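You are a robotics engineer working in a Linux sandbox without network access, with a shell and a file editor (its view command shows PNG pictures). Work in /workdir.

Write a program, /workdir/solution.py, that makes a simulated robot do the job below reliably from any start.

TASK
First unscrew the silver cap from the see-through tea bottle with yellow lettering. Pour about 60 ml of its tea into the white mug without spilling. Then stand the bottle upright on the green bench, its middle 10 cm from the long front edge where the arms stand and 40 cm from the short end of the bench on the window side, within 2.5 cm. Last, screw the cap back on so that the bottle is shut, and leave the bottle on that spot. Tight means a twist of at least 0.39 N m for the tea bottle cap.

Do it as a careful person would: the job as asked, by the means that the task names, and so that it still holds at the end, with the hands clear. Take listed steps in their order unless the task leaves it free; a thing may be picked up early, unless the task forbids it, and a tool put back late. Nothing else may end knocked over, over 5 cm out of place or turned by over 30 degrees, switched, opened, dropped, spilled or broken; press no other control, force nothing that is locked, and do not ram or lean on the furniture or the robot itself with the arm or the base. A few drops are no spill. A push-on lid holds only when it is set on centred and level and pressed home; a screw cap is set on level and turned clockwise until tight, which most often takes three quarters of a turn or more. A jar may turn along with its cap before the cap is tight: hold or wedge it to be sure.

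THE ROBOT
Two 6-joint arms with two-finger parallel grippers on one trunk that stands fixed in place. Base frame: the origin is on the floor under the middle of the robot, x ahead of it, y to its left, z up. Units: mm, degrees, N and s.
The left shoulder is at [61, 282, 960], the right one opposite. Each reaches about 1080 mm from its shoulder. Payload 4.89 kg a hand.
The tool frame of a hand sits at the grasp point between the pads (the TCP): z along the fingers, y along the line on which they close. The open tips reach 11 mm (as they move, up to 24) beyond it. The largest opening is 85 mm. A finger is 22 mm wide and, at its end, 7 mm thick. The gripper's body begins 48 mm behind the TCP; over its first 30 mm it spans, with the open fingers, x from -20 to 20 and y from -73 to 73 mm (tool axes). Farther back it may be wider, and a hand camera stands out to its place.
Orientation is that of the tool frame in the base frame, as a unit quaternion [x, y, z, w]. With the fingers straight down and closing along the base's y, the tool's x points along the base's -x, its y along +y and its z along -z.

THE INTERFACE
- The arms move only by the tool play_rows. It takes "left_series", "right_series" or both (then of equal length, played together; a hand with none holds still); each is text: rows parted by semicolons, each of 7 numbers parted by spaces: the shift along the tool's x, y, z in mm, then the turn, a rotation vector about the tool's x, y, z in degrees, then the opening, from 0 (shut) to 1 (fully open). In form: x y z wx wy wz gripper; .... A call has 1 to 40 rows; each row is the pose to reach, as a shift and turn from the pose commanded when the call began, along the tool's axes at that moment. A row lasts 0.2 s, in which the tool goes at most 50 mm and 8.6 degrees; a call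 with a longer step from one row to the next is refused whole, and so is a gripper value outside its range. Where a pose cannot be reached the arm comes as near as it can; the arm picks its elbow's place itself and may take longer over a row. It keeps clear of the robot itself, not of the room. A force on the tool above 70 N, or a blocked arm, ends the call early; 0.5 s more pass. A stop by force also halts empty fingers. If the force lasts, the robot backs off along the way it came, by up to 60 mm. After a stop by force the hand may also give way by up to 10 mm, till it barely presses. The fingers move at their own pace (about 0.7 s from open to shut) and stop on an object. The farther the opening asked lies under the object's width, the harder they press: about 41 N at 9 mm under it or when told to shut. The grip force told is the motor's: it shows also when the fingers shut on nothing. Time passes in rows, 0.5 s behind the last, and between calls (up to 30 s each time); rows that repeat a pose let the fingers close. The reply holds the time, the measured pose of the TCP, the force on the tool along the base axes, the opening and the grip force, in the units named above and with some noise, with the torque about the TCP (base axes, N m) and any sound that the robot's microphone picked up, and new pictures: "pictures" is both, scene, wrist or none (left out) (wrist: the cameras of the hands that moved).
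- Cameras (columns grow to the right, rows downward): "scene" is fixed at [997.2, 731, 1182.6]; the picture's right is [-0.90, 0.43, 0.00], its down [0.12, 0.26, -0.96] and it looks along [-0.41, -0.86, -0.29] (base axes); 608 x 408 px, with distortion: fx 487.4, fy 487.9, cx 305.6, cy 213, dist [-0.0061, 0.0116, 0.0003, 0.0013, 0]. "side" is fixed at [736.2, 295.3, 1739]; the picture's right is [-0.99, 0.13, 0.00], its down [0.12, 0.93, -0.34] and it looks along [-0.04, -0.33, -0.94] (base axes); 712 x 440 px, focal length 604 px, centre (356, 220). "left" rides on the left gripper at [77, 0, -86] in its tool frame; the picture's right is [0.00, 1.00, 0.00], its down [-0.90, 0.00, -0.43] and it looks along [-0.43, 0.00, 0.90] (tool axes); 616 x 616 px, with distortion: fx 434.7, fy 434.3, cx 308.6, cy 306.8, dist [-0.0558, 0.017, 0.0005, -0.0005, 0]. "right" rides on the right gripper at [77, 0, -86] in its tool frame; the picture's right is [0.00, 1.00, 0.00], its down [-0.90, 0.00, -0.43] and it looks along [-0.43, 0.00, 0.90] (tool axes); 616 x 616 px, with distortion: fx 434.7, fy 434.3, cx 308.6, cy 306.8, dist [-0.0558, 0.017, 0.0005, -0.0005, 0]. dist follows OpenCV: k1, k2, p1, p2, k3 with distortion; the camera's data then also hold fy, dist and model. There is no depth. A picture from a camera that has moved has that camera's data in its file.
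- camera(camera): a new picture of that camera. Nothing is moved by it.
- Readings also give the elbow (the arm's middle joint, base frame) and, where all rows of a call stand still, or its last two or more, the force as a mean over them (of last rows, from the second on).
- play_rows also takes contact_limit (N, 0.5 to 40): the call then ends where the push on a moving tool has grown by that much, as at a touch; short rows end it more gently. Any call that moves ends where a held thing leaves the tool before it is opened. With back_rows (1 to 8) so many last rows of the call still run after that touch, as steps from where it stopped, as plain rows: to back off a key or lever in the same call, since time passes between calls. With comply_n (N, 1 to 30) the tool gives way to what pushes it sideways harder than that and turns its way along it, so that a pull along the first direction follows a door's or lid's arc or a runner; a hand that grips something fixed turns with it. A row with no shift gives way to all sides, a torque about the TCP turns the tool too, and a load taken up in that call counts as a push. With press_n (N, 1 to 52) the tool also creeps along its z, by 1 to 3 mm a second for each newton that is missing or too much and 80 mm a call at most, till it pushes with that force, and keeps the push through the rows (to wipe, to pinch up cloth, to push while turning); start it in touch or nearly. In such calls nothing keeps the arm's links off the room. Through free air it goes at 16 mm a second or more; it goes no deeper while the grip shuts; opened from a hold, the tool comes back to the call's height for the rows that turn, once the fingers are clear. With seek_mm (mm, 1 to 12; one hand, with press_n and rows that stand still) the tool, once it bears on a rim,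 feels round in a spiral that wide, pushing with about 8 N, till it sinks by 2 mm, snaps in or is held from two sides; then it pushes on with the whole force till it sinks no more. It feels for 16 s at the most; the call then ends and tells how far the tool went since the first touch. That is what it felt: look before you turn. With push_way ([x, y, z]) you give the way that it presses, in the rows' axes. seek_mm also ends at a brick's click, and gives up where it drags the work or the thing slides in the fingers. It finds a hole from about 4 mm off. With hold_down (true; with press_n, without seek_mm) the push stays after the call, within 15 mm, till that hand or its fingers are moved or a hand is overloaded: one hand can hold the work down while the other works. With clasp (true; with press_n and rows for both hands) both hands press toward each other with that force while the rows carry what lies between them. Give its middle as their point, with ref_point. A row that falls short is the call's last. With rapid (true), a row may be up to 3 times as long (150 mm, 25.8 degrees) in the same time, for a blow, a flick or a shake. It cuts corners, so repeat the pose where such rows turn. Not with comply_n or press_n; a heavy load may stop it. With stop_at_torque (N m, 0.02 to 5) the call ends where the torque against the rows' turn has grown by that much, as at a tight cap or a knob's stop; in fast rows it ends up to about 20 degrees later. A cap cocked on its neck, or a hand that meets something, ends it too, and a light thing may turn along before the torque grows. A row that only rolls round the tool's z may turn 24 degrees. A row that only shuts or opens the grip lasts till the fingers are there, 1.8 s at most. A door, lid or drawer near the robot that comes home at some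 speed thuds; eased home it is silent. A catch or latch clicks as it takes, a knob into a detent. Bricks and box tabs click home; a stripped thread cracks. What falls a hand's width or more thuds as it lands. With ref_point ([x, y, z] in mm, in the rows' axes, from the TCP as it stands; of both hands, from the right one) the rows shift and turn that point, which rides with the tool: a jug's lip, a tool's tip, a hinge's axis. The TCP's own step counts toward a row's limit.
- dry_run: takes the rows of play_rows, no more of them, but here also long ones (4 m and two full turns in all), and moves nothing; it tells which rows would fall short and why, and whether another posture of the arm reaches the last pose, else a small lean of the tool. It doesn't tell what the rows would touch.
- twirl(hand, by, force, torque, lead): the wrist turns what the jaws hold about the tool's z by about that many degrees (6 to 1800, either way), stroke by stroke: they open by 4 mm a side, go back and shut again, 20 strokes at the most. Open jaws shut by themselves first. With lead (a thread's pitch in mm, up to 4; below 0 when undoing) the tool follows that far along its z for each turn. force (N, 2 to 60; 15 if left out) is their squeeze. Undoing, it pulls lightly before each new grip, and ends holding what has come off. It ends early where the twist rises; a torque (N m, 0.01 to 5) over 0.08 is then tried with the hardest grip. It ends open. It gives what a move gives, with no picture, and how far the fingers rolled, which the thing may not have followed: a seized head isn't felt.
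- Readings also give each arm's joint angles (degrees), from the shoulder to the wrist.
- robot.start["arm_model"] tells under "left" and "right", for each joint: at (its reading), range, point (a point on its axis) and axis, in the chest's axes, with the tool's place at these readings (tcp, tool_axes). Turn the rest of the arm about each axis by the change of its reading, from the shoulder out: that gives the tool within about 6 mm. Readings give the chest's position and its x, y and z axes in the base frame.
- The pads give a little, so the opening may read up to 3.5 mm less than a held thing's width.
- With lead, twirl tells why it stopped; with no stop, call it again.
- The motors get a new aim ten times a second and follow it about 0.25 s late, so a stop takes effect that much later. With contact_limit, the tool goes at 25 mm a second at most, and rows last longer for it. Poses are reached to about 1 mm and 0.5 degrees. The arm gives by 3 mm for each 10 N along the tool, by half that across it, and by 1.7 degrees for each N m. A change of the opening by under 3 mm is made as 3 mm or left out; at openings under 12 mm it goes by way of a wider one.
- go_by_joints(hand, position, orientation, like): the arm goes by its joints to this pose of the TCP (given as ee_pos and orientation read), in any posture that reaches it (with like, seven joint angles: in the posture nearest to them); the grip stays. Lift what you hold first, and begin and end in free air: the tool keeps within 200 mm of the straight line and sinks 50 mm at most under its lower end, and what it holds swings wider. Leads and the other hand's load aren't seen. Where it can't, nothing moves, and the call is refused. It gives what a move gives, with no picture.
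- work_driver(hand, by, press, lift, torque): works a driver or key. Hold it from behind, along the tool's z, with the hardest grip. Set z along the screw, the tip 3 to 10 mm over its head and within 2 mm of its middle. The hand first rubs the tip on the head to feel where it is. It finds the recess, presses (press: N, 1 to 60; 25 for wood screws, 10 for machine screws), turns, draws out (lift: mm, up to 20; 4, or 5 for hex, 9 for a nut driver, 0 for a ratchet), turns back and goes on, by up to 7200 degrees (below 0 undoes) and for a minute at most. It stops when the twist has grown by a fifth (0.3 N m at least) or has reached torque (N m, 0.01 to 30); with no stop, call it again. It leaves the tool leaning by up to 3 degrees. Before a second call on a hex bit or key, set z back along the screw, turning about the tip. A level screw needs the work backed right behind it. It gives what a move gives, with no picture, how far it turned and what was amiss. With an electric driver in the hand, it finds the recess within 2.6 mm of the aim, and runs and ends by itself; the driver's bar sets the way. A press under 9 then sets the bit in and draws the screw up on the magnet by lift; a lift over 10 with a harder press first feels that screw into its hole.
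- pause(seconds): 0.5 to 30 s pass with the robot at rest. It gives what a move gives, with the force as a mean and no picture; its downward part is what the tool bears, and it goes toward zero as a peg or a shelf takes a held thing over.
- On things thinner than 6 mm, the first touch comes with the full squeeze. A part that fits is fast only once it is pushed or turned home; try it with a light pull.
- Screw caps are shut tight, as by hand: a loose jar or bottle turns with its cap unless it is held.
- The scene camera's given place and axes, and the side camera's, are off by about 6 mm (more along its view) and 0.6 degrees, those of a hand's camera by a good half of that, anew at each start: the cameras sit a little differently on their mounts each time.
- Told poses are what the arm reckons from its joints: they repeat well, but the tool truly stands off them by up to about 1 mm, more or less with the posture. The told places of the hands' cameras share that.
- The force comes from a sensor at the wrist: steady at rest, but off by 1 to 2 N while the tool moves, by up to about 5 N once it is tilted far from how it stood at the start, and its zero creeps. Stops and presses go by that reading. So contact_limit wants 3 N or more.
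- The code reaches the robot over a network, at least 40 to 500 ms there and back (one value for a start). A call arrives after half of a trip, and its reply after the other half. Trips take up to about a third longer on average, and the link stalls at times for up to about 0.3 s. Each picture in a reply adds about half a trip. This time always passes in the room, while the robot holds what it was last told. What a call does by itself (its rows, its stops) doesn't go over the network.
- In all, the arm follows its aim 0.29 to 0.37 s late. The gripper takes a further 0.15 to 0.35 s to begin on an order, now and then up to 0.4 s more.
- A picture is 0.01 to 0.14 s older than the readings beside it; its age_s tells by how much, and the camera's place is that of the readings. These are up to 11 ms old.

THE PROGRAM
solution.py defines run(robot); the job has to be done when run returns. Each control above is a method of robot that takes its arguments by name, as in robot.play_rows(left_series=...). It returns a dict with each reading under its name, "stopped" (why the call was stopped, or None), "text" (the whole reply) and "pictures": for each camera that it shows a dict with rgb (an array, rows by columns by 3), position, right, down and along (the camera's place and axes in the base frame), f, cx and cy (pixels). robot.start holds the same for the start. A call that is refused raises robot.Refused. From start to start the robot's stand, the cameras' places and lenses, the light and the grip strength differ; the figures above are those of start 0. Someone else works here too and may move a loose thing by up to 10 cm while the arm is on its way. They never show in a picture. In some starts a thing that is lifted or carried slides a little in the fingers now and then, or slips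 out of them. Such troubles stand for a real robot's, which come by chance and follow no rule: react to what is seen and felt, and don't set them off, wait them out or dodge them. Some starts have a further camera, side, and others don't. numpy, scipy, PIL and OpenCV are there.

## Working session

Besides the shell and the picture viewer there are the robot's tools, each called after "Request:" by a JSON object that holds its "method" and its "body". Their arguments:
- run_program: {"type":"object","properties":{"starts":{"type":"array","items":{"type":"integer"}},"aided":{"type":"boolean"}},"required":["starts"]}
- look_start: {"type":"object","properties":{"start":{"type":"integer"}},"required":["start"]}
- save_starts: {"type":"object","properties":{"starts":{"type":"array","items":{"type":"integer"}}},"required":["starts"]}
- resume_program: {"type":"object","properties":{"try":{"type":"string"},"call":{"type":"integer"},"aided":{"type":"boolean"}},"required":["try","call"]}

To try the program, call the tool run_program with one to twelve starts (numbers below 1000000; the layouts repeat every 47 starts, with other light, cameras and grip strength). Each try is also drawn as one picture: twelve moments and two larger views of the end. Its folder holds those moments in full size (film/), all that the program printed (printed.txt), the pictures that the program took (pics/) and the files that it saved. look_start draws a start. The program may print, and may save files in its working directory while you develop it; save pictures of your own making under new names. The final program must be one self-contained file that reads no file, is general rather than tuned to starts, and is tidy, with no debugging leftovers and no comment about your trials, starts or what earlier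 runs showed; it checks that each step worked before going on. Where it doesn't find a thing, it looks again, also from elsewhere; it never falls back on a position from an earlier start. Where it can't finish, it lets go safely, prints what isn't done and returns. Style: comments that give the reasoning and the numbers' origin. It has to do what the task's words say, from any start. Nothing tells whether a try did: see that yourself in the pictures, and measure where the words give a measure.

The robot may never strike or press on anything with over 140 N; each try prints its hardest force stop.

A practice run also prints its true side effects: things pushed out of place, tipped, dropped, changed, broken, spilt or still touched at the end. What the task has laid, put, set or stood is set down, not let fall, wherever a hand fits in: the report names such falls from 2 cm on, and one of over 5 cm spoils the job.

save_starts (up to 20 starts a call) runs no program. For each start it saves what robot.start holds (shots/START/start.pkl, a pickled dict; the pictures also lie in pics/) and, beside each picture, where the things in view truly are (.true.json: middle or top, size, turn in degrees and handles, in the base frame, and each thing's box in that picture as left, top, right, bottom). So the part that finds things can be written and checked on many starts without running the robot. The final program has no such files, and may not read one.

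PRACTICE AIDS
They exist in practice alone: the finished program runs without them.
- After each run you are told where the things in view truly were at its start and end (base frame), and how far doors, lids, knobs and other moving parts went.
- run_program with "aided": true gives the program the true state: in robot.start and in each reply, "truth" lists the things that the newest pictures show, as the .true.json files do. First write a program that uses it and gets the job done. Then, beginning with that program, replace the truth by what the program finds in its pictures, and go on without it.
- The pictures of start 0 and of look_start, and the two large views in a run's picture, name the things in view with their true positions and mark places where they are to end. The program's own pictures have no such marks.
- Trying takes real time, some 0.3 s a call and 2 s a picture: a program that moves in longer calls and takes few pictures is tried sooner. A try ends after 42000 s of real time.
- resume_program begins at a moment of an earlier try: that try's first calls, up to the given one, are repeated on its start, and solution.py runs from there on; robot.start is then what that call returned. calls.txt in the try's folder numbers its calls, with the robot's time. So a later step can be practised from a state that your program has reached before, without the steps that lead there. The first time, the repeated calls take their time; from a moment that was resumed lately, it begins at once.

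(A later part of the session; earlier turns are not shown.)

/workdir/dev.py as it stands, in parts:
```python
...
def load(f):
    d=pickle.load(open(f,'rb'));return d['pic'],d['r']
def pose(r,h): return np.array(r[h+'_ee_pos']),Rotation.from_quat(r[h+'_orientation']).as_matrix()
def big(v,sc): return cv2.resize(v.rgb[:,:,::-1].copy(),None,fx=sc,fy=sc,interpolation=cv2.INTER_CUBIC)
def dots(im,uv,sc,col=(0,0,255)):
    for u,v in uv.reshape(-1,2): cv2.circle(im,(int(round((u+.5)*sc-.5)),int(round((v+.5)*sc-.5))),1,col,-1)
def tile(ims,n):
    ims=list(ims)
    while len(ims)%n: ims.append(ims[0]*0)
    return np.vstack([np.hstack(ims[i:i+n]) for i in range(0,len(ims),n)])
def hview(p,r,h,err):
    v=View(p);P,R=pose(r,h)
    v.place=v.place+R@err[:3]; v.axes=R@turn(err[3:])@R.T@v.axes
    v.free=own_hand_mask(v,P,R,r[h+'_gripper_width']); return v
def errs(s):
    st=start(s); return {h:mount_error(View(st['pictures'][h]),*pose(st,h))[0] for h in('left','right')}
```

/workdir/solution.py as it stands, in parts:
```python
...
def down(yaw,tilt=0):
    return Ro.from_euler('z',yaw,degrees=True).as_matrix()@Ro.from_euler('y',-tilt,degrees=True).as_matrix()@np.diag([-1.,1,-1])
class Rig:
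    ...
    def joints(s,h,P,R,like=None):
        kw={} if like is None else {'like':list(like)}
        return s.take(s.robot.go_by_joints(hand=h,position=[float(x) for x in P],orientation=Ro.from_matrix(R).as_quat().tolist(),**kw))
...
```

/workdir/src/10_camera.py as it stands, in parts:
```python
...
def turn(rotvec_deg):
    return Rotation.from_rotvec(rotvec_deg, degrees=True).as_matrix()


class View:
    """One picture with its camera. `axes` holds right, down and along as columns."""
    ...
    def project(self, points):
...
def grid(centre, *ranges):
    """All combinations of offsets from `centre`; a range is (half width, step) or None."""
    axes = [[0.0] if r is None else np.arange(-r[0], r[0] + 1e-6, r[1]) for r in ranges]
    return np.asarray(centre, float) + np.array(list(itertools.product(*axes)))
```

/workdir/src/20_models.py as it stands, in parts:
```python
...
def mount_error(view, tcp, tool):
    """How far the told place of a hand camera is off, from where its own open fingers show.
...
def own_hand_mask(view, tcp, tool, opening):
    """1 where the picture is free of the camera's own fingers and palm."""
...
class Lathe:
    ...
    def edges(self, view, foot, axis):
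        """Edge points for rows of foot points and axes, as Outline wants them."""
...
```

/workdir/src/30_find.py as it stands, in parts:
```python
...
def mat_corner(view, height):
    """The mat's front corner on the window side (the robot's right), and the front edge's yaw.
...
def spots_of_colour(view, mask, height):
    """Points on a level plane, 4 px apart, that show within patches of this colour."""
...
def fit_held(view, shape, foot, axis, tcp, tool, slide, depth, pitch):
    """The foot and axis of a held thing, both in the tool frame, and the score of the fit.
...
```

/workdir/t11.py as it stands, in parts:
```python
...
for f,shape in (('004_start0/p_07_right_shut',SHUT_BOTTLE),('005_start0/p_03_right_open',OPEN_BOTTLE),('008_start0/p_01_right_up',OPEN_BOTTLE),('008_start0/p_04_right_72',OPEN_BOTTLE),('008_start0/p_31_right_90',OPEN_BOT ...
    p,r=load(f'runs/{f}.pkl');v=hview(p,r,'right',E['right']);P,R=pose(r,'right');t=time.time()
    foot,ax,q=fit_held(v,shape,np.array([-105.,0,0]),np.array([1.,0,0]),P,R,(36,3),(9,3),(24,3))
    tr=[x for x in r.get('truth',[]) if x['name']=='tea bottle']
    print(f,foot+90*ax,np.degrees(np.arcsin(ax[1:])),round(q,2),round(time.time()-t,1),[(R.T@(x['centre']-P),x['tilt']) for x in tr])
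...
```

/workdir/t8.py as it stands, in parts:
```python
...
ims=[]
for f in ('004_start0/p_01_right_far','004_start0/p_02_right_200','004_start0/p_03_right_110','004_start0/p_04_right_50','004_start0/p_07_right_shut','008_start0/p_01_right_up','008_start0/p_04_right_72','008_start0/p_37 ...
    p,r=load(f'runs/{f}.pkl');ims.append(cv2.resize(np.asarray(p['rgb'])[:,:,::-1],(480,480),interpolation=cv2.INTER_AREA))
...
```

View /workdir/v/a.png

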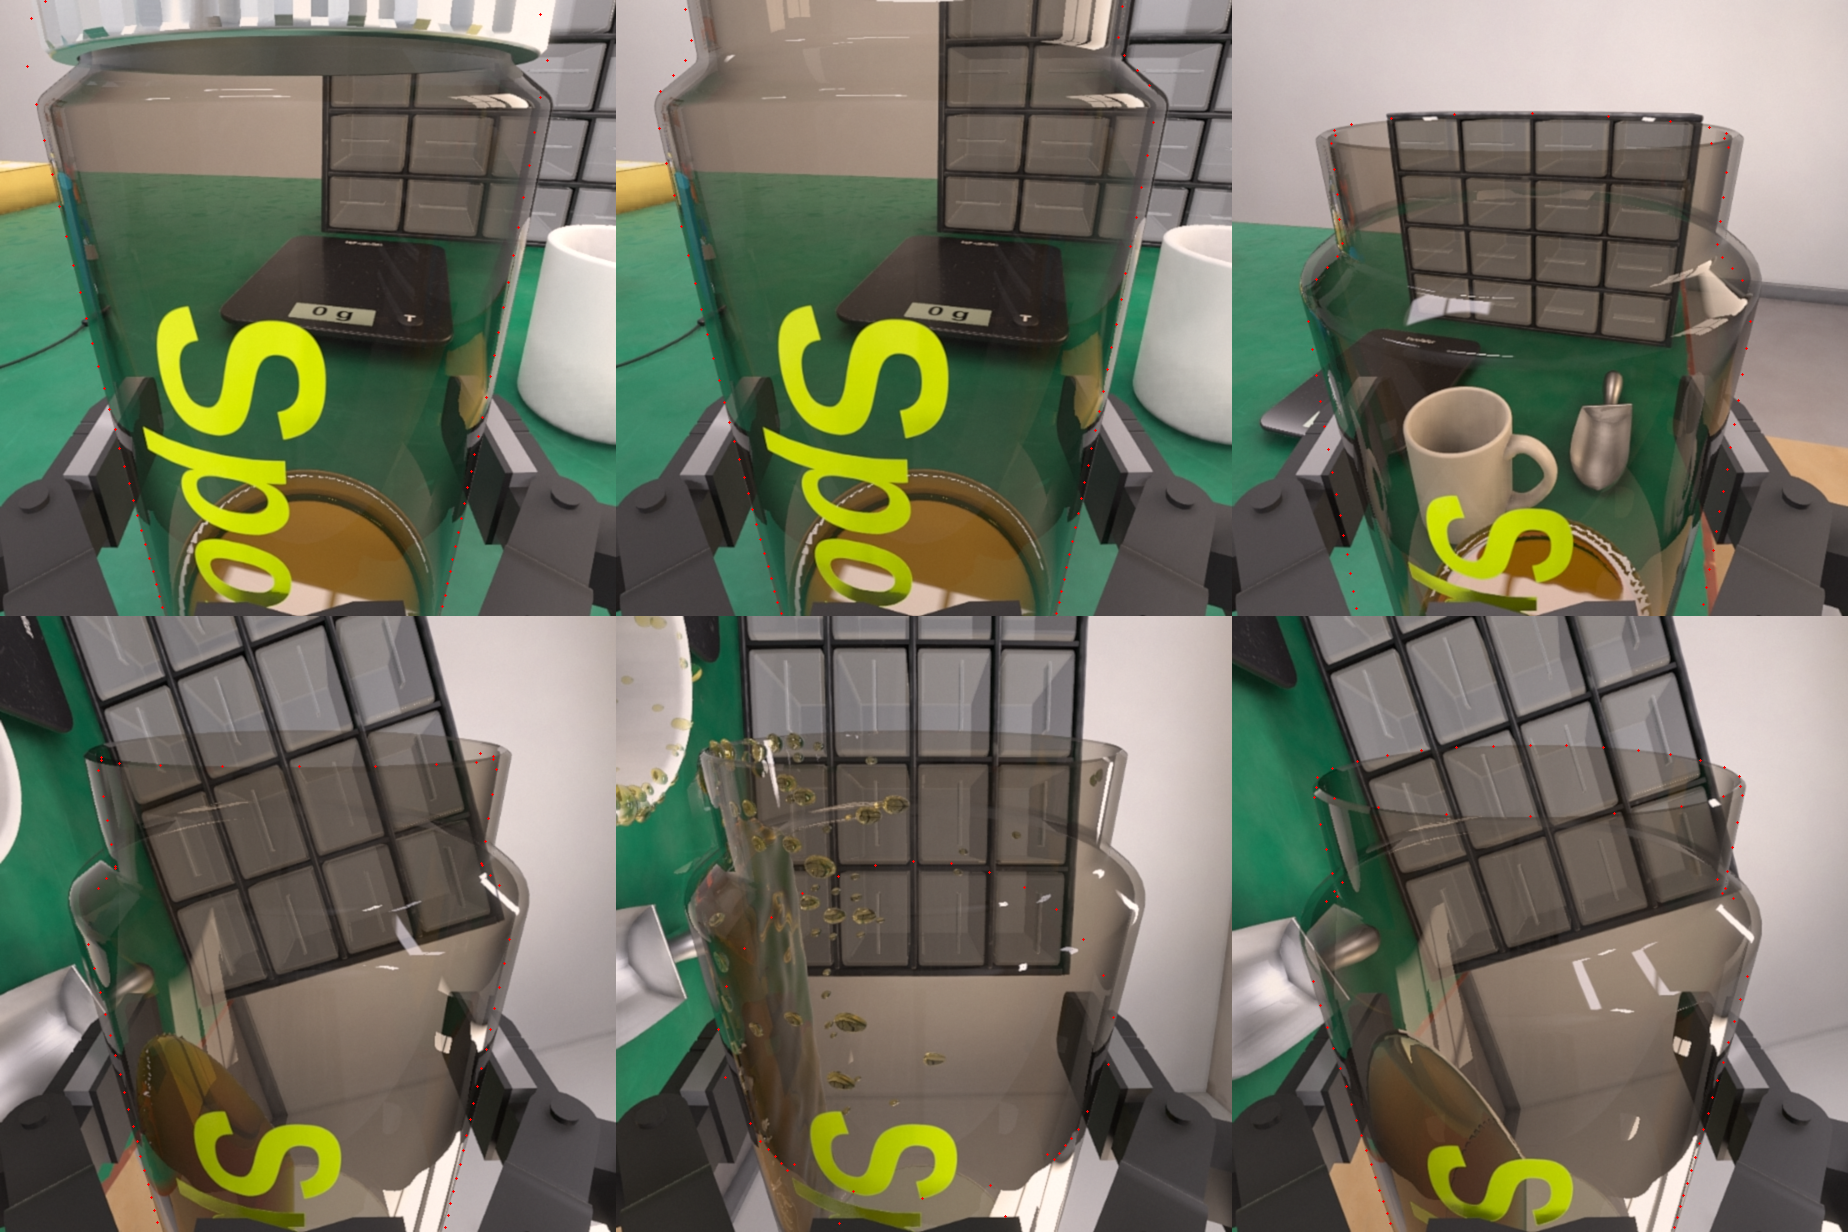

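```bash
cd /workdir && cat > t12.py <<'EOF'
from dev import *
import time
E=errs(0); ims=[]
for f in ('008_start0/p_03_left_72','008_start0/p_05_left_80','008_start0/p_13_left_86','008_start0/p_34_left_91','008_start0/p_35_left_72','006_start0/p_02_left_72'):
    shape=OPEN_BOTTLE
    p,r=load(f'runs/{f}.pkl');v=hview(p,r,'left',E['left']);P,R=pose(r,'right');t=time.time()
    foot,ax,q=fit_held(v,shape,np.array([-105.,0,0]),np.array([1.,0,0]),P,R,(36,3),(9,3),(24,3))
    tr=[x for x in r.get('truth',[]) if x['name']=='tea bottle']
    print(f,foot+90*ax,np.degrees(np.arcsin(ax[1:])),round(q,2),round(time.time()-t,1),[(R.T@(x['centre']-P),x['tilt']) for x in tr])
    im=big(v,1);pts,_,_,c=shape.edges(v,(P+R@foot)[None],R@ax);dots(im,v.project(pts[c]),1);ims.append(im)
cv2.imwrite('v/a.png',tile(ims[:6],3))
EOF
python3 t12.py
```

```text
008_start0/p_03_left_72 [11.96 -0.24 -0.92] [ 1.81 -5.58] 0.71 0.2 [(array([-16.64,   0.28,  -1.34]), 72)]
008_start0/p_05_left_80 [-20.23   0.56  -0.53] [ 0.33 -2.6 ] 0.7 0.2 [(array([-16.5 ,   0.02,  -1.08]), 80)]
008_start0/p_13_left_86 [-19.3    0.68  -0.6 ] [-0.46 -1.98] 0.69 0.2 [(array([-17.22,   0.07,  -1.14]), 86)]
008_start0/p_34_left_91 [-20.34   0.32  -0.35] [-0.19 -2.33] 0.66 0.2 [(array([-16.49,   0.52,  -1.07]), 91)]
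008_start0/p_35_left_72 [11.59 -0.49 -0.47] [ 1.28 -5.4 ] 0.67 0.2 [(array([-16.96,   0.06,  -1.94]), 72)]
006_start0/p_02_left_72 [ 8.61  0.03 10.67] [ 0.03 32.67] 0.14 0.2 [(array([-20.53,   0.  ,  -2.53]), 72)]
```

View /workdir/v/a.png

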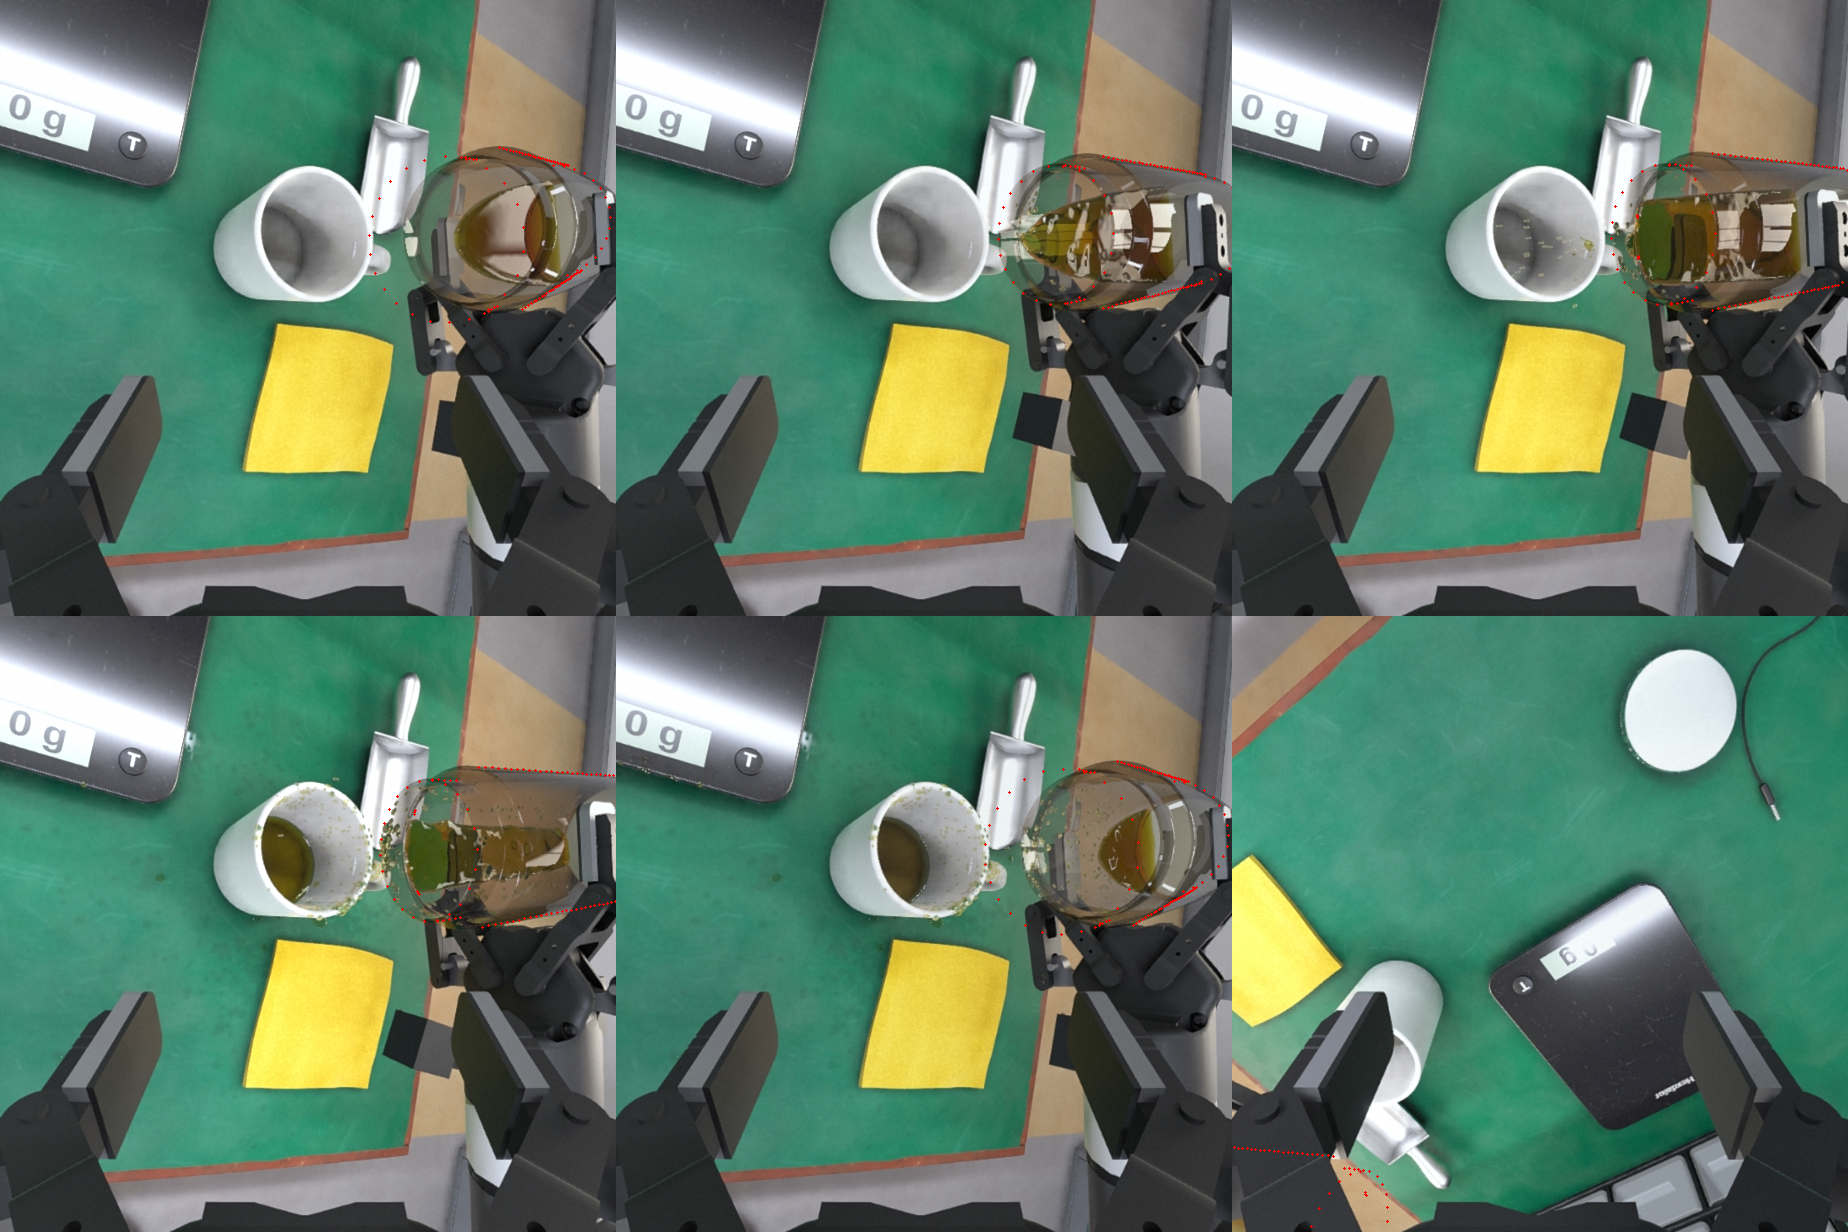

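```bash
cd /workdir && cat > src/40_arm.py <<'EOF'
# ---------------------------------------------------------------- the arms

class Trouble(Exception):
    """A step that could not be done."""


def pointing_down(yaw, tilt=0.0):
    """Fingers down, leaning by `tilt` toward the heading `yaw`, which the camera looks along too."""
    return turn(yaw * UP) @ turn([0, -tilt, 0]) @ np.diag([-1.0, 1.0, -1.0])


def pointing_level(yaw, dip=0.0):
    """Fingers toward the heading `yaw` and dipped by `dip`, with the camera on top."""
    return turn(yaw * UP) @ turn([0, dip, 0]) @ np.array([[0.0, 0, 1], [0, -1, 0], [1, 0, 0]])


def heading(yaw):
    return turn(yaw * UP)[:, 0]


def yaw_of(direction):
    return np.degrees(np.arctan2(direction[1], direction[0]))


def apart(a, b):
    """The distance as seen from above."""
    return np.linalg.norm((a - b)[..., :2], axis=-1)


def shares(*row_counts):
    """How much of a move is done after each row; the slowest part sets their number."""
    count = max(1, int(np.ceil(max(row_counts))))
    return np.arange(1, count + 1) / count


class Arm:
    """One arm with its hand camera, moved by poses in the base frame."""

    def __init__(self, robot, hand):
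        self.robot, self.hand = robot, hand
        self.opening, self.mount = 1.0, np.zeros(6)
        self.read(robot.start)

    def read(self, reply):
        self.tcp, self.force, self.torque, self.joints = (
            np.array(reply[f"{self.hand}_{key}"], float) for key in ("ee_pos", "force", "torque", "joint angles"))
        self.tool = Rotation.from_quat(reply[f"{self.hand}_orientation"]).as_matrix()
        self.width = reply[f"{self.hand}_gripper_width"]
        self.stopped = reply["stopped"]
        return reply

    def look(self):
        reply = self.read(self.robot.camera(camera=self.hand))
        view = View(reply["pictures"][self.hand])
        view.place = view.place + self.tool @ self.mount[:3]
        view.axes = self.tool @ turn(self.mount[3:]) @ self.tool.T @ view.axes
        view.free = own_hand_mask(view, self.tcp, self.tool, self.width)
        return view

    def calibrate(self):
        """Finds how the camera sits on the open hand; another background may help a poor fit."""
        for _ in range(3):
            self.mount = np.zeros(6)
            self.mount, score = mount_error(self.look(), self.tcp, self.tool)
            if score > 0.7:
                return
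            self.move(self.tcp + [-40, 0, 30])
        raise Trouble(f"the {self.hand} camera doesn't show its own fingers")

    def follow(self, poses, **options):
        """Plays one row for each (position, tool) pose. True unless it was stopped on the way."""
        start, axes = self.tcp, self.tool
        while poses:
            rows = []
            for position, tool in poses[:40]:
                swing = Rotation.from_matrix(axes.T @ tool).as_rotvec(degrees=True)
                if np.linalg.norm(swing) > 170:      # a rotation vector flips over at 180 degrees
                    break
                rows.append([*(position - start) @ axes, *swing, self.opening])
            series = "; ".join(" ".join(f"{value:.3f}" for value in row) for row in rows)
            self.read(self.robot.play_rows(**{f"{self.hand}_series": series}, **options))
            if self.stopped:
                return False
            (start, axes), poses = poses[len(rows) - 1], poses[len(rows):]
        return True

    def line(self, position, tool=None, pace=30.0, spin=7.0):
        """Poses from here to there, at most `pace` mm and `spin` degrees apart."""
        swing = np.zeros(3) if tool is None else Rotation.from_matrix(tool @ self.tool.T).as_rotvec(degrees=True)
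        return [(self.tcp + share * (position - self.tcp), turn(share * swing) @ self.tool)
                for share in shares(np.linalg.norm(position - self.tcp) / pace, np.linalg.norm(swing) / spin)]

    def travel(self, poses, **options):
        """Follows poses through free air, so it has to arrive."""
        if not self.follow(poses, **options) or np.linalg.norm(self.tcp - poses[-1][0]) > 8:
            raise Trouble(f"the {self.hand} arm did not get where it should ({self.stopped or 'out of reach'})")

    def move(self, position, tool=None, pace=30.0, spin=7.0):
        self.travel(self.line(position, tool, pace, spin))

    def feel(self, position, tool=None, pace=2.0, limit=4.0):
        """Moves gently; True if it touched something before the end."""
        return not self.follow(self.line(position, tool, pace, 2.0), contact_limit=limit)

    def grip(self, opening):
        """The fingers need up to 0.75 s to begin and 0.7 s to move, so the pose is held for 6 rows."""
        self.opening = opening
        self.follow([(self.tcp, self.tool)] * 6)

    def holds(self, width):
        return self.opening == 0 and abs(self.width - width) < 3

    def swing(self, position, yaw, tilt=0.0):
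        """Moves a hand that points down. The wrist isn't endless, so yaw 170 to -170 is the long way."""
        tilt_now = np.degrees(np.arctan2(self.tool[2, 0], -self.tool[2, 2])) * -1
        yaw_now = yaw_of(self.tool[:, 1]) - 90
        yaw_now += 360 * round((self.joints[6] - self.joints[0] - yaw_now) / 360)
        self.travel([(self.tcp + share * (position - self.tcp),
                      pointing_down(yaw_now + share * (yaw - yaw_now), tilt_now + share * (tilt - tilt_now)))
                     for share in shares(np.linalg.norm(position - self.tcp) / 30,
                                         np.hypot(yaw - yaw_now, tilt - tilt_now) / 7.5)])

    def watch(self, target, yaw, slant, distance):
        """Aims the camera at the target along the heading `yaw`, `slant` degrees off straight down."""
        tilt = slant - CAMERA_SLANT
        camera = target + distance * (np.cos(np.radians(slant)) * UP - np.sin(np.radians(slant)) * heading(yaw))
        self.swing(camera - pointing_down(yaw, tilt) @ CAMERA_PLACE, yaw, tilt)
EOF
cat > src/00_head.py <<'EOF'
import itertools

import cv2
import numpy as np
from scipy.optimize import brentq
from scipy.spatial.transform import Rotation

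UP = np.array([0.0, 0.0, 1.0])

# The robot, from its description.
MAX_OPENING = 85.0
CAMERA_PLACE = np.array([77.0, 0.0, -86.0])     # a hand camera in its tool frame
CAMERA_SLANT = 25.5                             # its view leans this far toward the fingers

# The job.
SPOT = (100.0, 400.0)       # from the bench's front edge and from its end on the window side
POUR_ML = 60.0

# The things, as measured in pictures and with the jaws.
TRIM = 10.5                 # the brown edging round the green mat
BOTTLE_WIDTH = 81.6         # as the jaws read it
CAP_WIDTH = 77.0
BOTTLE_HEIGHT = 180.0
CAP_HEIGHT = 18.0
CAP_SEAT = 163.0            # the shut cap's lower edge above the bottle's foot
MUG_HEIGHT = 95.0
THREAD_PITCH = 4.0

GRIP_HEIGHT = 80.0          # above the bottle's centre of mass, and the wrist clears the bench
APPROACH_YAW = 15.0         # the right hand comes a little from its own side

EOF
cat > src/50_job.py <<'EOF'
# ---------------------------------------------------------------- the job

class Job:
    """The right hand holds the bottle from the side; the left works the cap and watches."""

    def __init__(self, robot):
        self.robot = robot
        self.left, self.right = Arm(robot, "left"), Arm(robot, "right")
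        self.corner = self.bench_axes = None
        self.bottle = self.mug = self.cap = None     # where their feet were last seen
        self.level_tool = pointing_level(APPROACH_YAW)

    # ---- the bench

    def on_bench(self, ahead, along, up=0.0):
        """A point by its distances from the front edge, the window end and the top."""
        return self.corner + self.bench_axes @ [ahead, along, up]

    def find_bench(self):
        """Two lines of sight to the corner give its place and the height of the top."""
        sights = []
        for elsewhere in ([520, -300, 1220], [520, -480, 1220], [600, -120, 1250], [420, -350, 1280], None):
            view = self.right.look()
            found = mat_corner(view, view.place[2] - 450)       # any plane will do for a direction
            if found is not None:
                sights.append((view.place, (found[0] - view.place) / 450, found[1]))
                gap = sights[0][1] - sights[-1][1]
                if np.linalg.norm(gap) > 0.15:
                    break
                # Step to the corner's other side, where it still shows between the fingers.
                side = 130 if self.right.tcp[1] < found[0][1] + 20 else -90
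                elsewhere = [self.right.tcp[0], found[0][1] + side, self.right.tcp[2]]
            if elsewhere is None:
                raise Trouble("the corner of the green bench wasn't found")
            self.right.swing(np.array(elsewhere, float), 0)
        else:
            raise Trouble("the corner of the green bench was seen from one place only")
        (a, ray_a, yaw_a), (b, ray_b, yaw_b) = sights[0], sights[-1]
        drop = np.linalg.lstsq(np.column_stack([ray_a, -ray_b]), b - a, rcond=None)[0]
        self.bench_axes = turn((yaw_a + yaw_b) / 2 * UP)
        self.corner = (a + drop[0] * ray_a + b + drop[1] * ray_b) / 2 - self.bench_axes @ [TRIM, TRIM, 0]

    def sight(self, view, shape, colour, colour_height, expected=None, raised=0.0, height_spread=1.5):
        """The foot of an upright thing on the bench (or `raised` above it), or None.

        It is sought all over the picture as well as where it is expected, since it may have
        been moved. A true outline scores 0.7 to 1, a chance one 0.6 at most.
        """
        height = self.corner[2] + raised
        feet = spots_of_colour(view, colour(view), height + colour_height) - colour_height * UP
        ahead, along, _ = ((feet - self.corner) @ self.bench_axes).T
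        feet = feet[(ahead > 10) & (ahead < 520) & (along > 10) & (along < 1000)]
        if expected is not None:
            step = np.linalg.norm(expected - view.place) / 150          # 3 px
            feet = np.vstack([feet, grid(expected, (5 * step, step), (5 * step, step), None)])
        if len(feet) == 0:
            return None
        foot, score = fit_upright(view, shape, feet, height, height_spread)
        return foot if score > 0.65 else None

    # ---- taking hold of the bottle

    def get_ready(self):
        """The left hand waits over the bench; the right turns its fingers level, clear of all."""
        self.left.watch(self.on_bench(170, 560), 0, CAMERA_SLANT, 520)
        clear = self.on_bench(-170, 120, 380)
        self.right.swing(clear, 0)
        # This posture has the wrist flipped, so that the forearm stays above and behind the hand.
        self.right.read(self.robot.go_by_joints(
            hand="right", position=clear.tolist(), like=[15, 25, 0, 125, 60, -75, 0],
            orientation=Rotation.from_matrix(pointing_level(APPROACH_YAW, 20)).as_quat().tolist()))

    def seek_bottle(self, shape):
        """Looks over the bench from in front of it, from several places if need be."""
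        for along in (280, 120, 440, 0):
            self.right.move(self.on_bench(-150, along, 250), pointing_level(APPROACH_YAW, 12))
            self.bottle = self.sight(self.right.look(), shape, amber, 10, height_spread=3)
            if self.bottle is not None:
                return
        raise Trouble("the tea bottle wasn't found standing on the bench")

    def before_bottle(self, gap):
        return self.bottle + GRIP_HEIGHT * UP - gap * self.level_tool[:, 2]
EOF
cat > src/80_run.py <<'EOF'


def run(robot):
    pass
EOF
cat > dbg.py <<'EOF'


# ===== practice only
import pickle as _pickle, time as _time
np.set_printoptions(precision=2, suppress=True, linewidth=220)
class _Spy:
    def __init__(s, robot):
        s._r = robot; s.start = robot.start; s.Refused = robot.Refused; s.n = 0; s.truth = {}; s.last = robot.start; s.tag=''
        s._t(robot.start)
    def _t(s, r):
        for t in r.get('truth', []) or []:
            if isinstance(t, dict):
                o = s.truth.get(t['name'])
                if o and 'centre' in t and t['name'] not in ('tea bottle', 'tea bottle cap') and np.linalg.norm(np.subtract(t['centre'], o['centre'])) > 3:
                    print('   !! moved', t['name'], o['centre'], t['centre'], r['time_s'])
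                s.truth[t['name']] = t
    def __getattr__(s, name):
        f = getattr(s._r, name)
        def g(**kw):
            r = f(**kw)
            if name == 'dry_run': return r
            s._t(r); s.last = r
            if r.get('stopped'): print('   stop', r['time_s'], name, r['stopped'][:110])
            if 'sound' in r['text']: print('   SOUND', r['time_s'], [l for l in r['text'].split('\n') if 'sound' in l])
            if name == 'camera':
                import inspect
                s.n += 1; c = kw['camera']
                fn = [x.function for x in inspect.stack()[1:5] if x.function not in ('look', 'g')][0]
                s.tag = 'p_%02d_%s_%s' % (s.n, c, fn)
                _pickle.dump({'pic': r['pictures'][c], 'r': {k: v for k, v in r.items() if k not in ('pictures', 'arm_model')},
                              'mount': getattr(_JOB[0], c).mount if c in ('left', 'right') else None, 'corner': _JOB[0].corner}, open(s.tag + '.pkl', 'wb'))
            return r
        return g
_JOB = [None]
_init = Job.__init__
def _new_init(self, robot):
    _JOB[0] = self; _init(self, _Spy(robot))
Job.__init__ = _new_init
def _truth(name):
    t = _JOB[0].robot.truth.get(name)
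    return None if t is None else (t['centre'], t.get('tilt'))
def _shape_name(shape): return [k for k, v in globals().items() if v is shape][0]
_fit_upright = fit_upright
def fit_upright(view, shape, *a, **k):
    r = _fit_upright(view, shape, *a, **k); n = _shape_name(shape)
    print('  ', _JOB[0].robot.tag, _JOB[0].robot.last['time_s'], n, r[0], 'q %.2f' % r[1], _truth({'MUG': 'mug', 'CAP': 'tea bottle cap'}.get(n, 'tea bottle')))
    return r
_fit_held = fit_held
def fit_held(view, shape, foot, axis, tcp, tool, *a, **k):
    r = _fit_held(view, shape, foot, axis, tcp, tool, *a, **k); n = _shape_name(shape)
    t = _truth('tea bottle cap' if 'CAP' in n else 'tea bottle')
    print('  ', _JOB[0].robot.tag, _JOB[0].robot.last['time_s'], 'held', n, 'mid', r[0] + (9 if 'CAP' in n else 90) * r[1], 'axis', np.degrees(np.arcsin(r[1])), 'q %.2f' % r[2], t and ((t[0] - tcp) @ tool, t[1]))
    return r
def _trace(name):
    f = getattr(Job, name)
    def g(self, *a, **k):
        print('>', name, self.robot.last['time_s']); return f(self, *a, **k)
    setattr(Job, name, g)
for _n in ('find_bench get_ready seek_bottle grip_bottle unscrew park_cap pour lift_bottle stand_bottle fetch_cap screw_on let_go_of_bottle').split():
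    if hasattr(Job, _n): _trace(_n)
def show(a, tag=''):
    print('    ', tag, a.hand, _JOB[0].robot.last['time_s'], a.tcp, 'F', a.force, 'T', a.torque, 'w', a.width, 'q', a.joints)
EOF
cat > build.sh <<'EOF'
#!/bin/bash
# build.sh            -> final ; build.sh dbg [exp.py] -> practice
cd /workdir
python3 - "$@" <<'PY'
import sys,glob
parts=[open(f).read().strip('\n') for f in sorted(glob.glob('src/*.py'))]
s=''
for p in parts:
    s+=('' if not s else '\n\n' if p.startswith('    ') else '\n\n\n')+p
s+='\n'
if len(sys.argv)>1: s+=open('dbg.py').read()
if len(sys.argv)>2: s+=open(sys.argv[2]).read()
open('solution.py','w').write(s)
compile(s,'solution.py','exec')
PY
EOF
chmod +x build.sh
cat > x1.py <<'EOF'
def run(robot):
    j=Job(robot)
    j.left.calibrate(); j.right.calibrate(); j.find_bench(); print(j.corner,yaw_of(j.bench_axes[:,0]))
    j.get_ready(); show(j.left); show(j.right); j.left.look()
    j.seek_bottle(SHUT_BOTTLE); show(j.right)
    j.right.move(j.before_bottle(220),j.level_tool); show(j.right)
    b=j.sight(j.right.look(),SHUT_BOTTLE,amber,10,j.bottle)
    if b is not None: j.bottle=b
    for gap in (160,110,80,55,30):
        j.right.move(j.before_bottle(gap),j.level_tool,pace=10)
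        b=j.sight(j.right.look(),SHUT_BOTTLE,amber,10,j.bottle)
        if b is None or apart(b,j.bottle)>10: print('MOVED'); return
        j.bottle=b
    print(j.right.feel(j.before_bottle(0),j.level_tool)); j.right.look(); print(_truth('tea bottle'))
    j.right.grip(0); show(j.right)
    j.left.watch(j.bottle+[0,0,120],-95,50,400); show(j.left)
    for dz in (0,35,100):
        j.right.move(j.before_bottle(0)+dz*UP,pace=8); show(j.right)
        fit_held(j.left.look(),SHUT_BOTTLE,np.array([-105.,0,0]),np.array([1.,0,0]),j.right.tcp,j.right.tool,(36,3),(9,3),(24,3))
EOF
python3 - <<'EOF'
import re
s=open('/workdir/src/40_arm.py').read()
s=s.replace("tilt_now = np.degrees(np.arctan2(self.tool[2, 0], -self.tool[2, 2])) * -1","tilt_now = np.degrees(np.arctan2(-self.tool[2, 0], -self.tool[2, 2]))")
open('/workdir/src/40_arm.py','w').write(s)
EOF
./build.sh dbg x1.py && python3 -c "
exec(open('/workdir/solution.py').read())
T=pointing_down(-40,20);print(T,np.degrees(np.arctan2(-T[2,0],-T[2,2])),yaw_of(T[:,1])-90);print(pointing_level(15,20),np.linalg.det(pointing_level(15,20)))"
```

```text
[[-0.72  0.64  0.26]
 [ 0.6   0.77 -0.22]
 [-0.34  0.   -0.94]] 19.999999999999996 -39.99999999999999
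[[ 0.33  0.26  0.91]
 [ 0.09 -0.97  0.24]
 [ 0.94  0.   -0.34]] 0.9999999999999996
```

Request:
{"method": "run_program", "body": {"starts": [1,2,3,4,5,6], "aided": true}}

```text
start 1: the program crashed; ended at 0 s after 1 calls; force stops 0; side effects: none; picture: runs/012_start1/film.png
truly, at the start (base frame, mm): tea bottle middle [690.0, -20.0, 850.0], turned -90.0 degrees; mug middle [840.0, -168.0, 807.0], turned -90.0 degrees; right bench end top [730.0, 40.0, 760.0], turned -90.0 degrees; tea bottle cap middle [690.0, -20.0, 933.0], turned -90.0 degrees; power bank middle [655.0, 270.0, 771.0], turned -98.0 degrees; used blue glove middle [767.0, 370.0, 813.0]; earphone cord middle [761.0, 262.0, 761.0]; earphone middle [693.0, 362.0, 767.0], turned -85.0 degrees; teal scrap pail middle [764.0, 374.0, 813.0], turned -90.0 degrees
truly, at the end (base frame, mm): tea bottle middle [690.0, -20.0, 850.0], turned -90.0 degrees; mug middle [840.0, -168.0, 807.0], turned -90.0 degrees; right bench end top [730.0, 40.0, 760.0], turned -90.0 degrees; tea bottle cap middle [690.0, -20.0, 933.0], turned -90.0 degrees; power bank middle [655.0, 270.0, 771.0], turned -98.0 degrees; used blue glove middle [767.0, 370.0, 813.0]; earphone cord middle [761.0, 262.0, 761.0]; earphone middle [693.0, 362.0, 767.0], turned -85.0 degrees; teal scrap pail middle [764.0, 374.0, 813.0], turned -90.0 degrees
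Traceback (most recent call last):
  File "solution.py", line 636, in run
    j.left.calibrate(); j.right.calibrate(); j.find_bench(); print(j.corner,yaw_of(j.bench_axes[:,0]))
    ~~~~~~~~~~~~~~~~^^
  File "solution.py", line 419, in calibrate
    self.mount, score = mount_error(self.look(), self.tcp, self.tool)
                                    ~~~~~~~~~^^
  File "solution.py", line 408, in look
    reply = self.read(self.robot.camera(camera=self.hand))
  File "solution.py", line 400, in read
    self.tcp, self.force, self.torque, self.joints = (
    ^^^^^^^^^^^^^^^^^^^^^^^^^^^^^^^^^^^^^^^^^^^^^^
  File "solution.py", line 401, in <genexpr>
    np.array(reply[f"{self.hand}_{key}"], float) for key in ("ee_pos", "force", "torque", "joint angles"))
             ~~~~~^^^^^^^^^^^^^^^^^^^^^^
KeyError: 'left_ee_pos'

start 2: the program crashed; ended at 0 s after 1 calls; force stops 0; side effects: none; picture: runs/012_start2/film.png
truly, at the start (base frame, mm): tea bottle middle [740.0, 80.0, 850.0], turned -90.0 degrees; mug middle [890.0, -68.0, 807.0], turned -90.0 degrees; right bench end top [780.0, 140.0, 760.0], turned -90.0 degrees; power bank middle [705.0, 370.0, 771.0], turned -98.0 degrees; tea bottle cap middle [740.0, 80.0, 933.0], turned -90.0 degrees; earphone middle [743.0, 462.0, 767.0], turned -85.0 degrees; used blue glove middle [817.0, 470.0, 813.0]; teal scrap pail middle [814.0, 474.0, 813.0], turned -90.0 degrees; earphone cord middle [811.0, 362.0, 761.0]
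truly, at the end (base frame, mm): tea bottle middle [740.0, 80.0, 850.0], turned -90.0 degrees; mug middle [890.0, -68.0, 807.0], turned -90.0 degrees; right bench end top [780.0, 140.0, 760.0], turned -90.0 degrees; power bank middle [705.0, 370.0, 771.0], turned -98.0 degrees; tea bottle cap middle [740.0, 80.0, 933.0], turned -90.0 degrees; earphone middle [743.0, 462.0, 767.0], turned -85.0 degrees; used blue glove middle [817.0, 470.0, 813.0]; teal scrap pail middle [814.0, 474.0, 813.0], turned -90.0 degrees; earphone cord middle [811.0, 362.0, 761.0]
Traceback (most recent call last):
  File "solution.py", line 636, in run
    j.left.calibrate(); j.right.calibrate(); j.find_bench(); print(j.corner,yaw_of(j.bench_axes[:,0]))
    ~~~~~~~~~~~~~~~~^^
  File "solution.py", line 419, in calibrate
    self.mount, score = mount_error(self.look(), self.tcp, self.tool)
                                    ~~~~~~~~~^^
  File "solution.py", line 408, in look
    reply = self.read(self.robot.camera(camera=self.hand))
  File "solution.py", line 400, in read
    self.tcp, self.force, self.torque, self.joints = (
    ^^^^^^^^^^^^^^^^^^^^^^^^^^^^^^^^^^^^^^^^^^^^^^
  File "solution.py", line 401, in <genexpr>
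    np.array(reply[f"{self.hand}_{key}"], float) for key in ("ee_pos", "force", "torque", "joint angles"))
             ~~~~~^^^^^^^^^^^^^^^^^^^^^^
KeyError: 'left_ee_pos'

start 3: the program crashed; ended at 0 s after 1 calls; force stops 0; side effects: none; picture: runs/012_start3/film.png
truly, at the start (base frame, mm): tea bottle middle [690.0, 30.0, 850.0], turned -90.0 degrees; mug middle [840.0, -118.0, 807.0], turned -90.0 degrees; right bench end top [730.0, 90.0, 760.0], turned -90.0 degrees; tea bottle cap middle [690.0, 30.0, 933.0], turned -90.0 degrees; microfibre cloth middle [729.0, -178.0, 763.0], its own corners [[670.0, -115.0, 765.0], [669.0, -231.0, 765.0], [784.0, -240.0, 763.0], [786.0, -123.0, 763.0]], 100% lying open; power bank middle [655.0, 320.0, 771.0], turned -98.0 degrees; used blue glove middle [767.0, 420.0, 813.0]; teal scrap pail middle [764.0, 424.0, 813.0], turned -90.0 degrees; earphone middle [693.0, 412.0, 767.0], turned -85.0 degrees
truly, at the end (base frame, mm): tea bottle middle [690.0, 30.0, 850.0], turned -90.0 degrees; mug middle [840.0, -118.0, 807.0], turned -90.0 degrees; right bench end top [730.0, 90.0, 760.0], turned -90.0 degrees; tea bottle cap middle [690.0, 30.0, 933.0], turned -90.0 degrees; microfibre cloth middle [729.0, -178.0, 763.0], its own corners [[670.0, -115.0, 765.0], [669.0, -231.0, 765.0], [784.0, -240.0, 763.0], [786.0, -123.0, 763.0]], 100% lying open; power bank middle [655.0, 320.0, 771.0], turned -98.0 degrees; used blue glove middle [767.0, 420.0, 813.0]; teal scrap pail middle [764.0, 424.0, 813.0], turned -90.0 degrees; earphone middle [693.0, 412.0, 767.0], turned -85.0 degrees
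Traceback (most recent call last):
  File "solution.py", line 636, in run
    j.left.calibrate(); j.right.calibrate(); j.find_bench(); print(j.corner,yaw_of(j.bench_axes[:,0]))
    ~~~~~~~~~~~~~~~~^^
  File "solution.py", line 419, in calibrate
    self.mount, score = mount_error(self.look(), self.tcp, self.tool)
                                    ~~~~~~~~~^^
  File "solution.py", line 408, in look
    reply = self.read(self.robot.camera(camera=self.hand))
  File "solution.py", line 400, in read
    self.tcp, self.force, self.torque, self.joints = (
    ^^^^^^^^^^^^^^^^^^^^^^^^^^^^^^^^^^^^^^^^^^^^^^
  File "solution.py", line 401, in <genexpr>
    np.array(reply[f"{self.hand}_{key}"], float) for key in ("ee_pos", "force", "torque", "joint angles"))
             ~~~~~^^^^^^^^^^^^^^^^^^^^^^
KeyError: 'left_ee_pos'

start 4: the program crashed; ended at 0 s after 1 calls; force stops 0; side effects: none; picture: runs/012_start4/film.png
truly, at the start (base frame, mm): tea bottle middle [790.0, 30.0, 850.0], turned -90.0 degrees; mug middle [940.0, -118.0, 807.0], turned -90.0 degrees; right bench end top [830.0, 90.0, 760.0], turned -90.0 degrees; tea bottle cap middle [790.0, 30.0, 933.0], turned -90.0 degrees; power bank middle [755.0, 320.0, 771.0], turned -98.0 degrees
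truly, at the end (base frame, mm): tea bottle middle [790.0, 30.0, 850.0], turned -90.0 degrees; mug middle [940.0, -118.0, 807.0], turned -90.0 degrees; right bench end top [830.0, 90.0, 760.0], turned -90.0 degrees; tea bottle cap middle [790.0, 30.0, 933.0], turned -90.0 degrees; power bank middle [755.0, 320.0, 771.0], turned -98.0 degrees
Traceback (most recent call last):
  File "solution.py", line 636, in run
    j.left.calibrate(); j.right.calibrate(); j.find_bench(); print(j.corner,yaw_of(j.bench_axes[:,0]))
    ~~~~~~~~~~~~~~~~^^
  File "solution.py", line 419, in calibrate
    self.mount, score = mount_error(self.look(), self.tcp, self.tool)
                                    ~~~~~~~~~^^
  File "solution.py", line 408, in look
    reply = self.read(self.robot.camera(camera=self.hand))
  File "solution.py", line 400, in read
    self.tcp, self.force, self.torque, self.joints = (
    ^^^^^^^^^^^^^^^^^^^^^^^^^^^^^^^^^^^^^^^^^^^^^^
  File "solution.py", line 401, in <genexpr>
    np.array(reply[f"{self.hand}_{key}"], float) for key in ("ee_pos", "force", "torque", "joint angles"))
             ~~~~~^^^^^^^^^^^^^^^^^^^^^^
KeyError: 'left_ee_pos'

start 5: the program crashed; ended at 1 s after 1 calls; force stops 0; side effects: none; picture: runs/012_start5/film.png
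truly, at the start (base frame, mm): tea bottle middle [740.0, -20.0, 850.0], turned -90.0 degrees; mug middle [890.0, -168.0, 807.0], turned -90.0 degrees; right bench end top [780.0, 40.0, 760.0], turned -90.0 degrees; tea bottle cap middle [740.0, -20.0, 933.0], turned -90.0 degrees; power bank middle [705.0, 270.0, 771.0], turned -98.0 degrees; microfibre cloth middle [779.0, -228.0, 763.0], its own corners [[720.0, -165.0, 765.0], [719.0, -281.0, 765.0], [834.0, -290.0, 763.0], [836.0, -173.0, 763.0]], 100% lying open; earphone middle [743.0, 362.0, 767.0], turned -85.0 degrees; used blue glove middle [817.0, 370.0, 813.0]; earphone cord middle [811.0, 262.0, 761.0]; teal scrap pail middle [814.0, 374.0, 813.0], turned -90.0 degrees
truly, at the end (base frame, mm): tea bottle middle [740.0, -20.0, 850.0], turned -90.0 degrees; mug middle [890.0, -168.0, 807.0], turned -90.0 degrees; right bench end top [780.0, 40.0, 760.0], turned -90.0 degrees; tea bottle cap middle [740.0, -20.0, 933.0], turned -90.0 degrees; power bank middle [705.0, 270.0, 771.0], turned -98.0 degrees; microfibre cloth middle [779.0, -228.0, 763.0], its own corners [[720.0, -165.0, 765.0], [719.0, -281.0, 765.0], [834.0, -290.0, 763.0], [836.0, -173.0, 763.0]], 100% lying open; earphone middle [743.0, 362.0, 767.0], turned -85.0 degrees; used blue glove middle [817.0, 370.0, 813.0]; earphone cord middle [811.0, 262.0, 761.0]; teal scrap pail middle [814.0, 374.0, 813.0], turned -90.0 degrees
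Traceback (most recent call last):
  File "solution.py", line 636, in run
    j.left.calibrate(); j.right.calibrate(); j.find_bench(); print(j.corner,yaw_of(j.bench_axes[:,0]))
    ~~~~~~~~~~~~~~~~^^
  File "solution.py", line 419, in calibrate
    self.mount, score = mount_error(self.look(), self.tcp, self.tool)
                                    ~~~~~~~~~^^
  File "solution.py", line 408, in look
    reply = self.read(self.robot.camera(camera=self.hand))
  File "solution.py", line 400, in read
    self.tcp, self.force, self.torque, self.joints = (
    ^^^^^^^^^^^^^^^^^^^^^^^^^^^^^^^^^^^^^^^^^^^^^^
  File "solution.py", line 401, in <genexpr>
    np.array(reply[f"{self.hand}_{key}"], float) for key in ("ee_pos", "force", "torque", "joint angles"))
             ~~~~~^^^^^^^^^^^^^^^^^^^^^^
KeyError: 'left_ee_pos'

start 6: the program crashed; ended at 0 s after 1 calls; force stops 0; side effects: none; picture: runs/012_start6/film.png
truly, at the start (base frame, mm): tea bottle middle [740.0, 30.0, 850.0], turned -90.0 degrees; mug middle [890.0, -118.0, 807.0], turned -90.0 degrees; right bench end top [780.0, 90.0, 760.0], turned -90.0 degrees; tea bottle cap middle [740.0, 30.0, 933.0], turned -90.0 degrees; microfibre cloth middle [779.0, -178.0, 763.0], its own corners [[720.0, -115.0, 765.0], [719.0, -231.0, 765.0], [834.0, -240.0, 763.0], [836.0, -123.0, 763.0]], 100% lying open; power bank middle [705.0, 320.0, 771.0], turned -98.0 degrees
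truly, at the end (base frame, mm): tea bottle middle [740.0, 30.0, 850.0], turned -90.0 degrees; mug middle [890.0, -118.0, 807.0], turned -90.0 degrees; right bench end top [780.0, 90.0, 760.0], turned -90.0 degrees; tea bottle cap middle [740.0, 30.0, 933.0], turned -90.0 degrees; microfibre cloth middle [779.0, -178.0, 763.0], its own corners [[720.0, -115.0, 765.0], [719.0, -231.0, 765.0], [834.0, -240.0, 763.0], [836.0, -123.0, 763.0]], 100% lying open; power bank middle [705.0, 320.0, 771.0], turned -98.0 degrees
Traceback (most recent call last):
  File "solution.py", line 636, in run
    j.left.calibrate(); j.right.calibrate(); j.find_bench(); print(j.corner,yaw_of(j.bench_axes[:,0]))
    ~~~~~~~~~~~~~~~~^^
  File "solution.py", line 419, in calibrate
    self.mount, score = mount_error(self.look(), self.tcp, self.tool)
                                    ~~~~~~~~~^^
  File "solution.py", line 408, in look
    reply = self.read(self.robot.camera(camera=self.hand))
  File "solution.py", line 400, in read
    self.tcp, self.force, self.torque, self.joints = (
    ^^^^^^^^^^^^^^^^^^^^^^^^^^^^^^^^^^^^^^^^^^^^^^
  File "solution.py", line 401, in <genexpr>
    np.array(reply[f"{self.hand}_{key}"], float) for key in ("ee_pos", "force", "torque", "joint angles"))
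             ~~~~~^^^^^^^^^^^^^^^^^^^^^^
KeyError: 'left_ee_pos'
```

```bash
cd /workdir && python3 - <<'EOF'
s=open('src/40_arm.py').read()
s=s.replace('''        reply = self.read(self.robot.camera(camera=self.hand))
        view = View(reply["pictures"][self.hand])
''','''        view = View(self.robot.camera(camera=self.hand)["pictures"][self.hand])
''').replace('''        self.stopped = reply["stopped"]
        return reply
''','''        self.stopped = reply["stopped"]
''')
open('src/40_arm.py','w').write(s)
s=open('dbg.py').read()
s=s.replace("s._t(r); s.last = r","s._t(r); s.last = {**s.last, **r}").replace("'r': {k: v for k, v in r.items()","'r': {k: v for k, v in s.last.items()").replace("print('   stop', r['time_s']","print('   stop', s.last['time_s']").replace("t['centre'], r['time_s'])","t['centre'], s.last['time_s'])")
open('dbg.py','w').write(s)
EOF
rm -rf runs/012*; ./build.sh dbg x1.py
```

```text
(no output)
```

Request:
{"method": "run_program", "body": {"starts": [1], "aided": true}}

```text
start 1: the program crashed; ended at 5 s after 7 calls; force stops 0; side effects: none; picture: runs/013_start1/film.png
truly, at the start (base frame, mm): tea bottle middle [690.0, -20.0, 850.0], turned -90.0 degrees; mug middle [840.0, -168.0, 807.0], turned -90.0 degrees; right bench end top [730.0, 40.0, 760.0], turned -90.0 degrees; tea bottle cap middle [690.0, -20.0, 933.0], turned -90.0 degrees; power bank middle [655.0, 270.0, 771.0], turned -98.0 degrees; used blue glove middle [767.0, 370.0, 813.0]; earphone cord middle [761.0, 262.0, 761.0]; earphone middle [693.0, 362.0, 767.0], turned -85.0 degrees; teal scrap pail middle [764.0, 374.0, 813.0], turned -90.0 degrees
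truly, at the end (base frame, mm): tea bottle middle [690.0, -20.0, 850.0], turned -90.0 degrees; mug middle [840.0, -168.0, 807.0], turned -90.0 degrees; right bench end top [730.0, 40.0, 760.0], turned -90.0 degrees; tea bottle cap middle [690.0, -20.0, 933.0], turned -90.0 degrees; power bank middle [655.0, 270.0, 771.0], turned -98.0 degrees; used blue glove middle [767.0, 370.0, 813.0]; earphone cord middle [761.0, 262.0, 761.0]; earphone middle [693.0, 362.0, 767.0], turned -85.0 degrees; teal scrap pail middle [764.0, 374.0, 813.0], turned -90.0 degrees
Traceback (most recent call last):
  File "solution.py", line 634, in run
    j.left.calibrate(); j.right.calibrate(); j.find_bench(); print(j.corner,yaw_of(j.bench_axes[:,0]))
                        ~~~~~~~~~~~~~~~~~^^
  File "solution.py", line 421, in calibrate
    raise Trouble(f"the {self.hand} camera doesn't show its own fingers")
<run_path>.Trouble: the right camera doesn't show its own fingers
```

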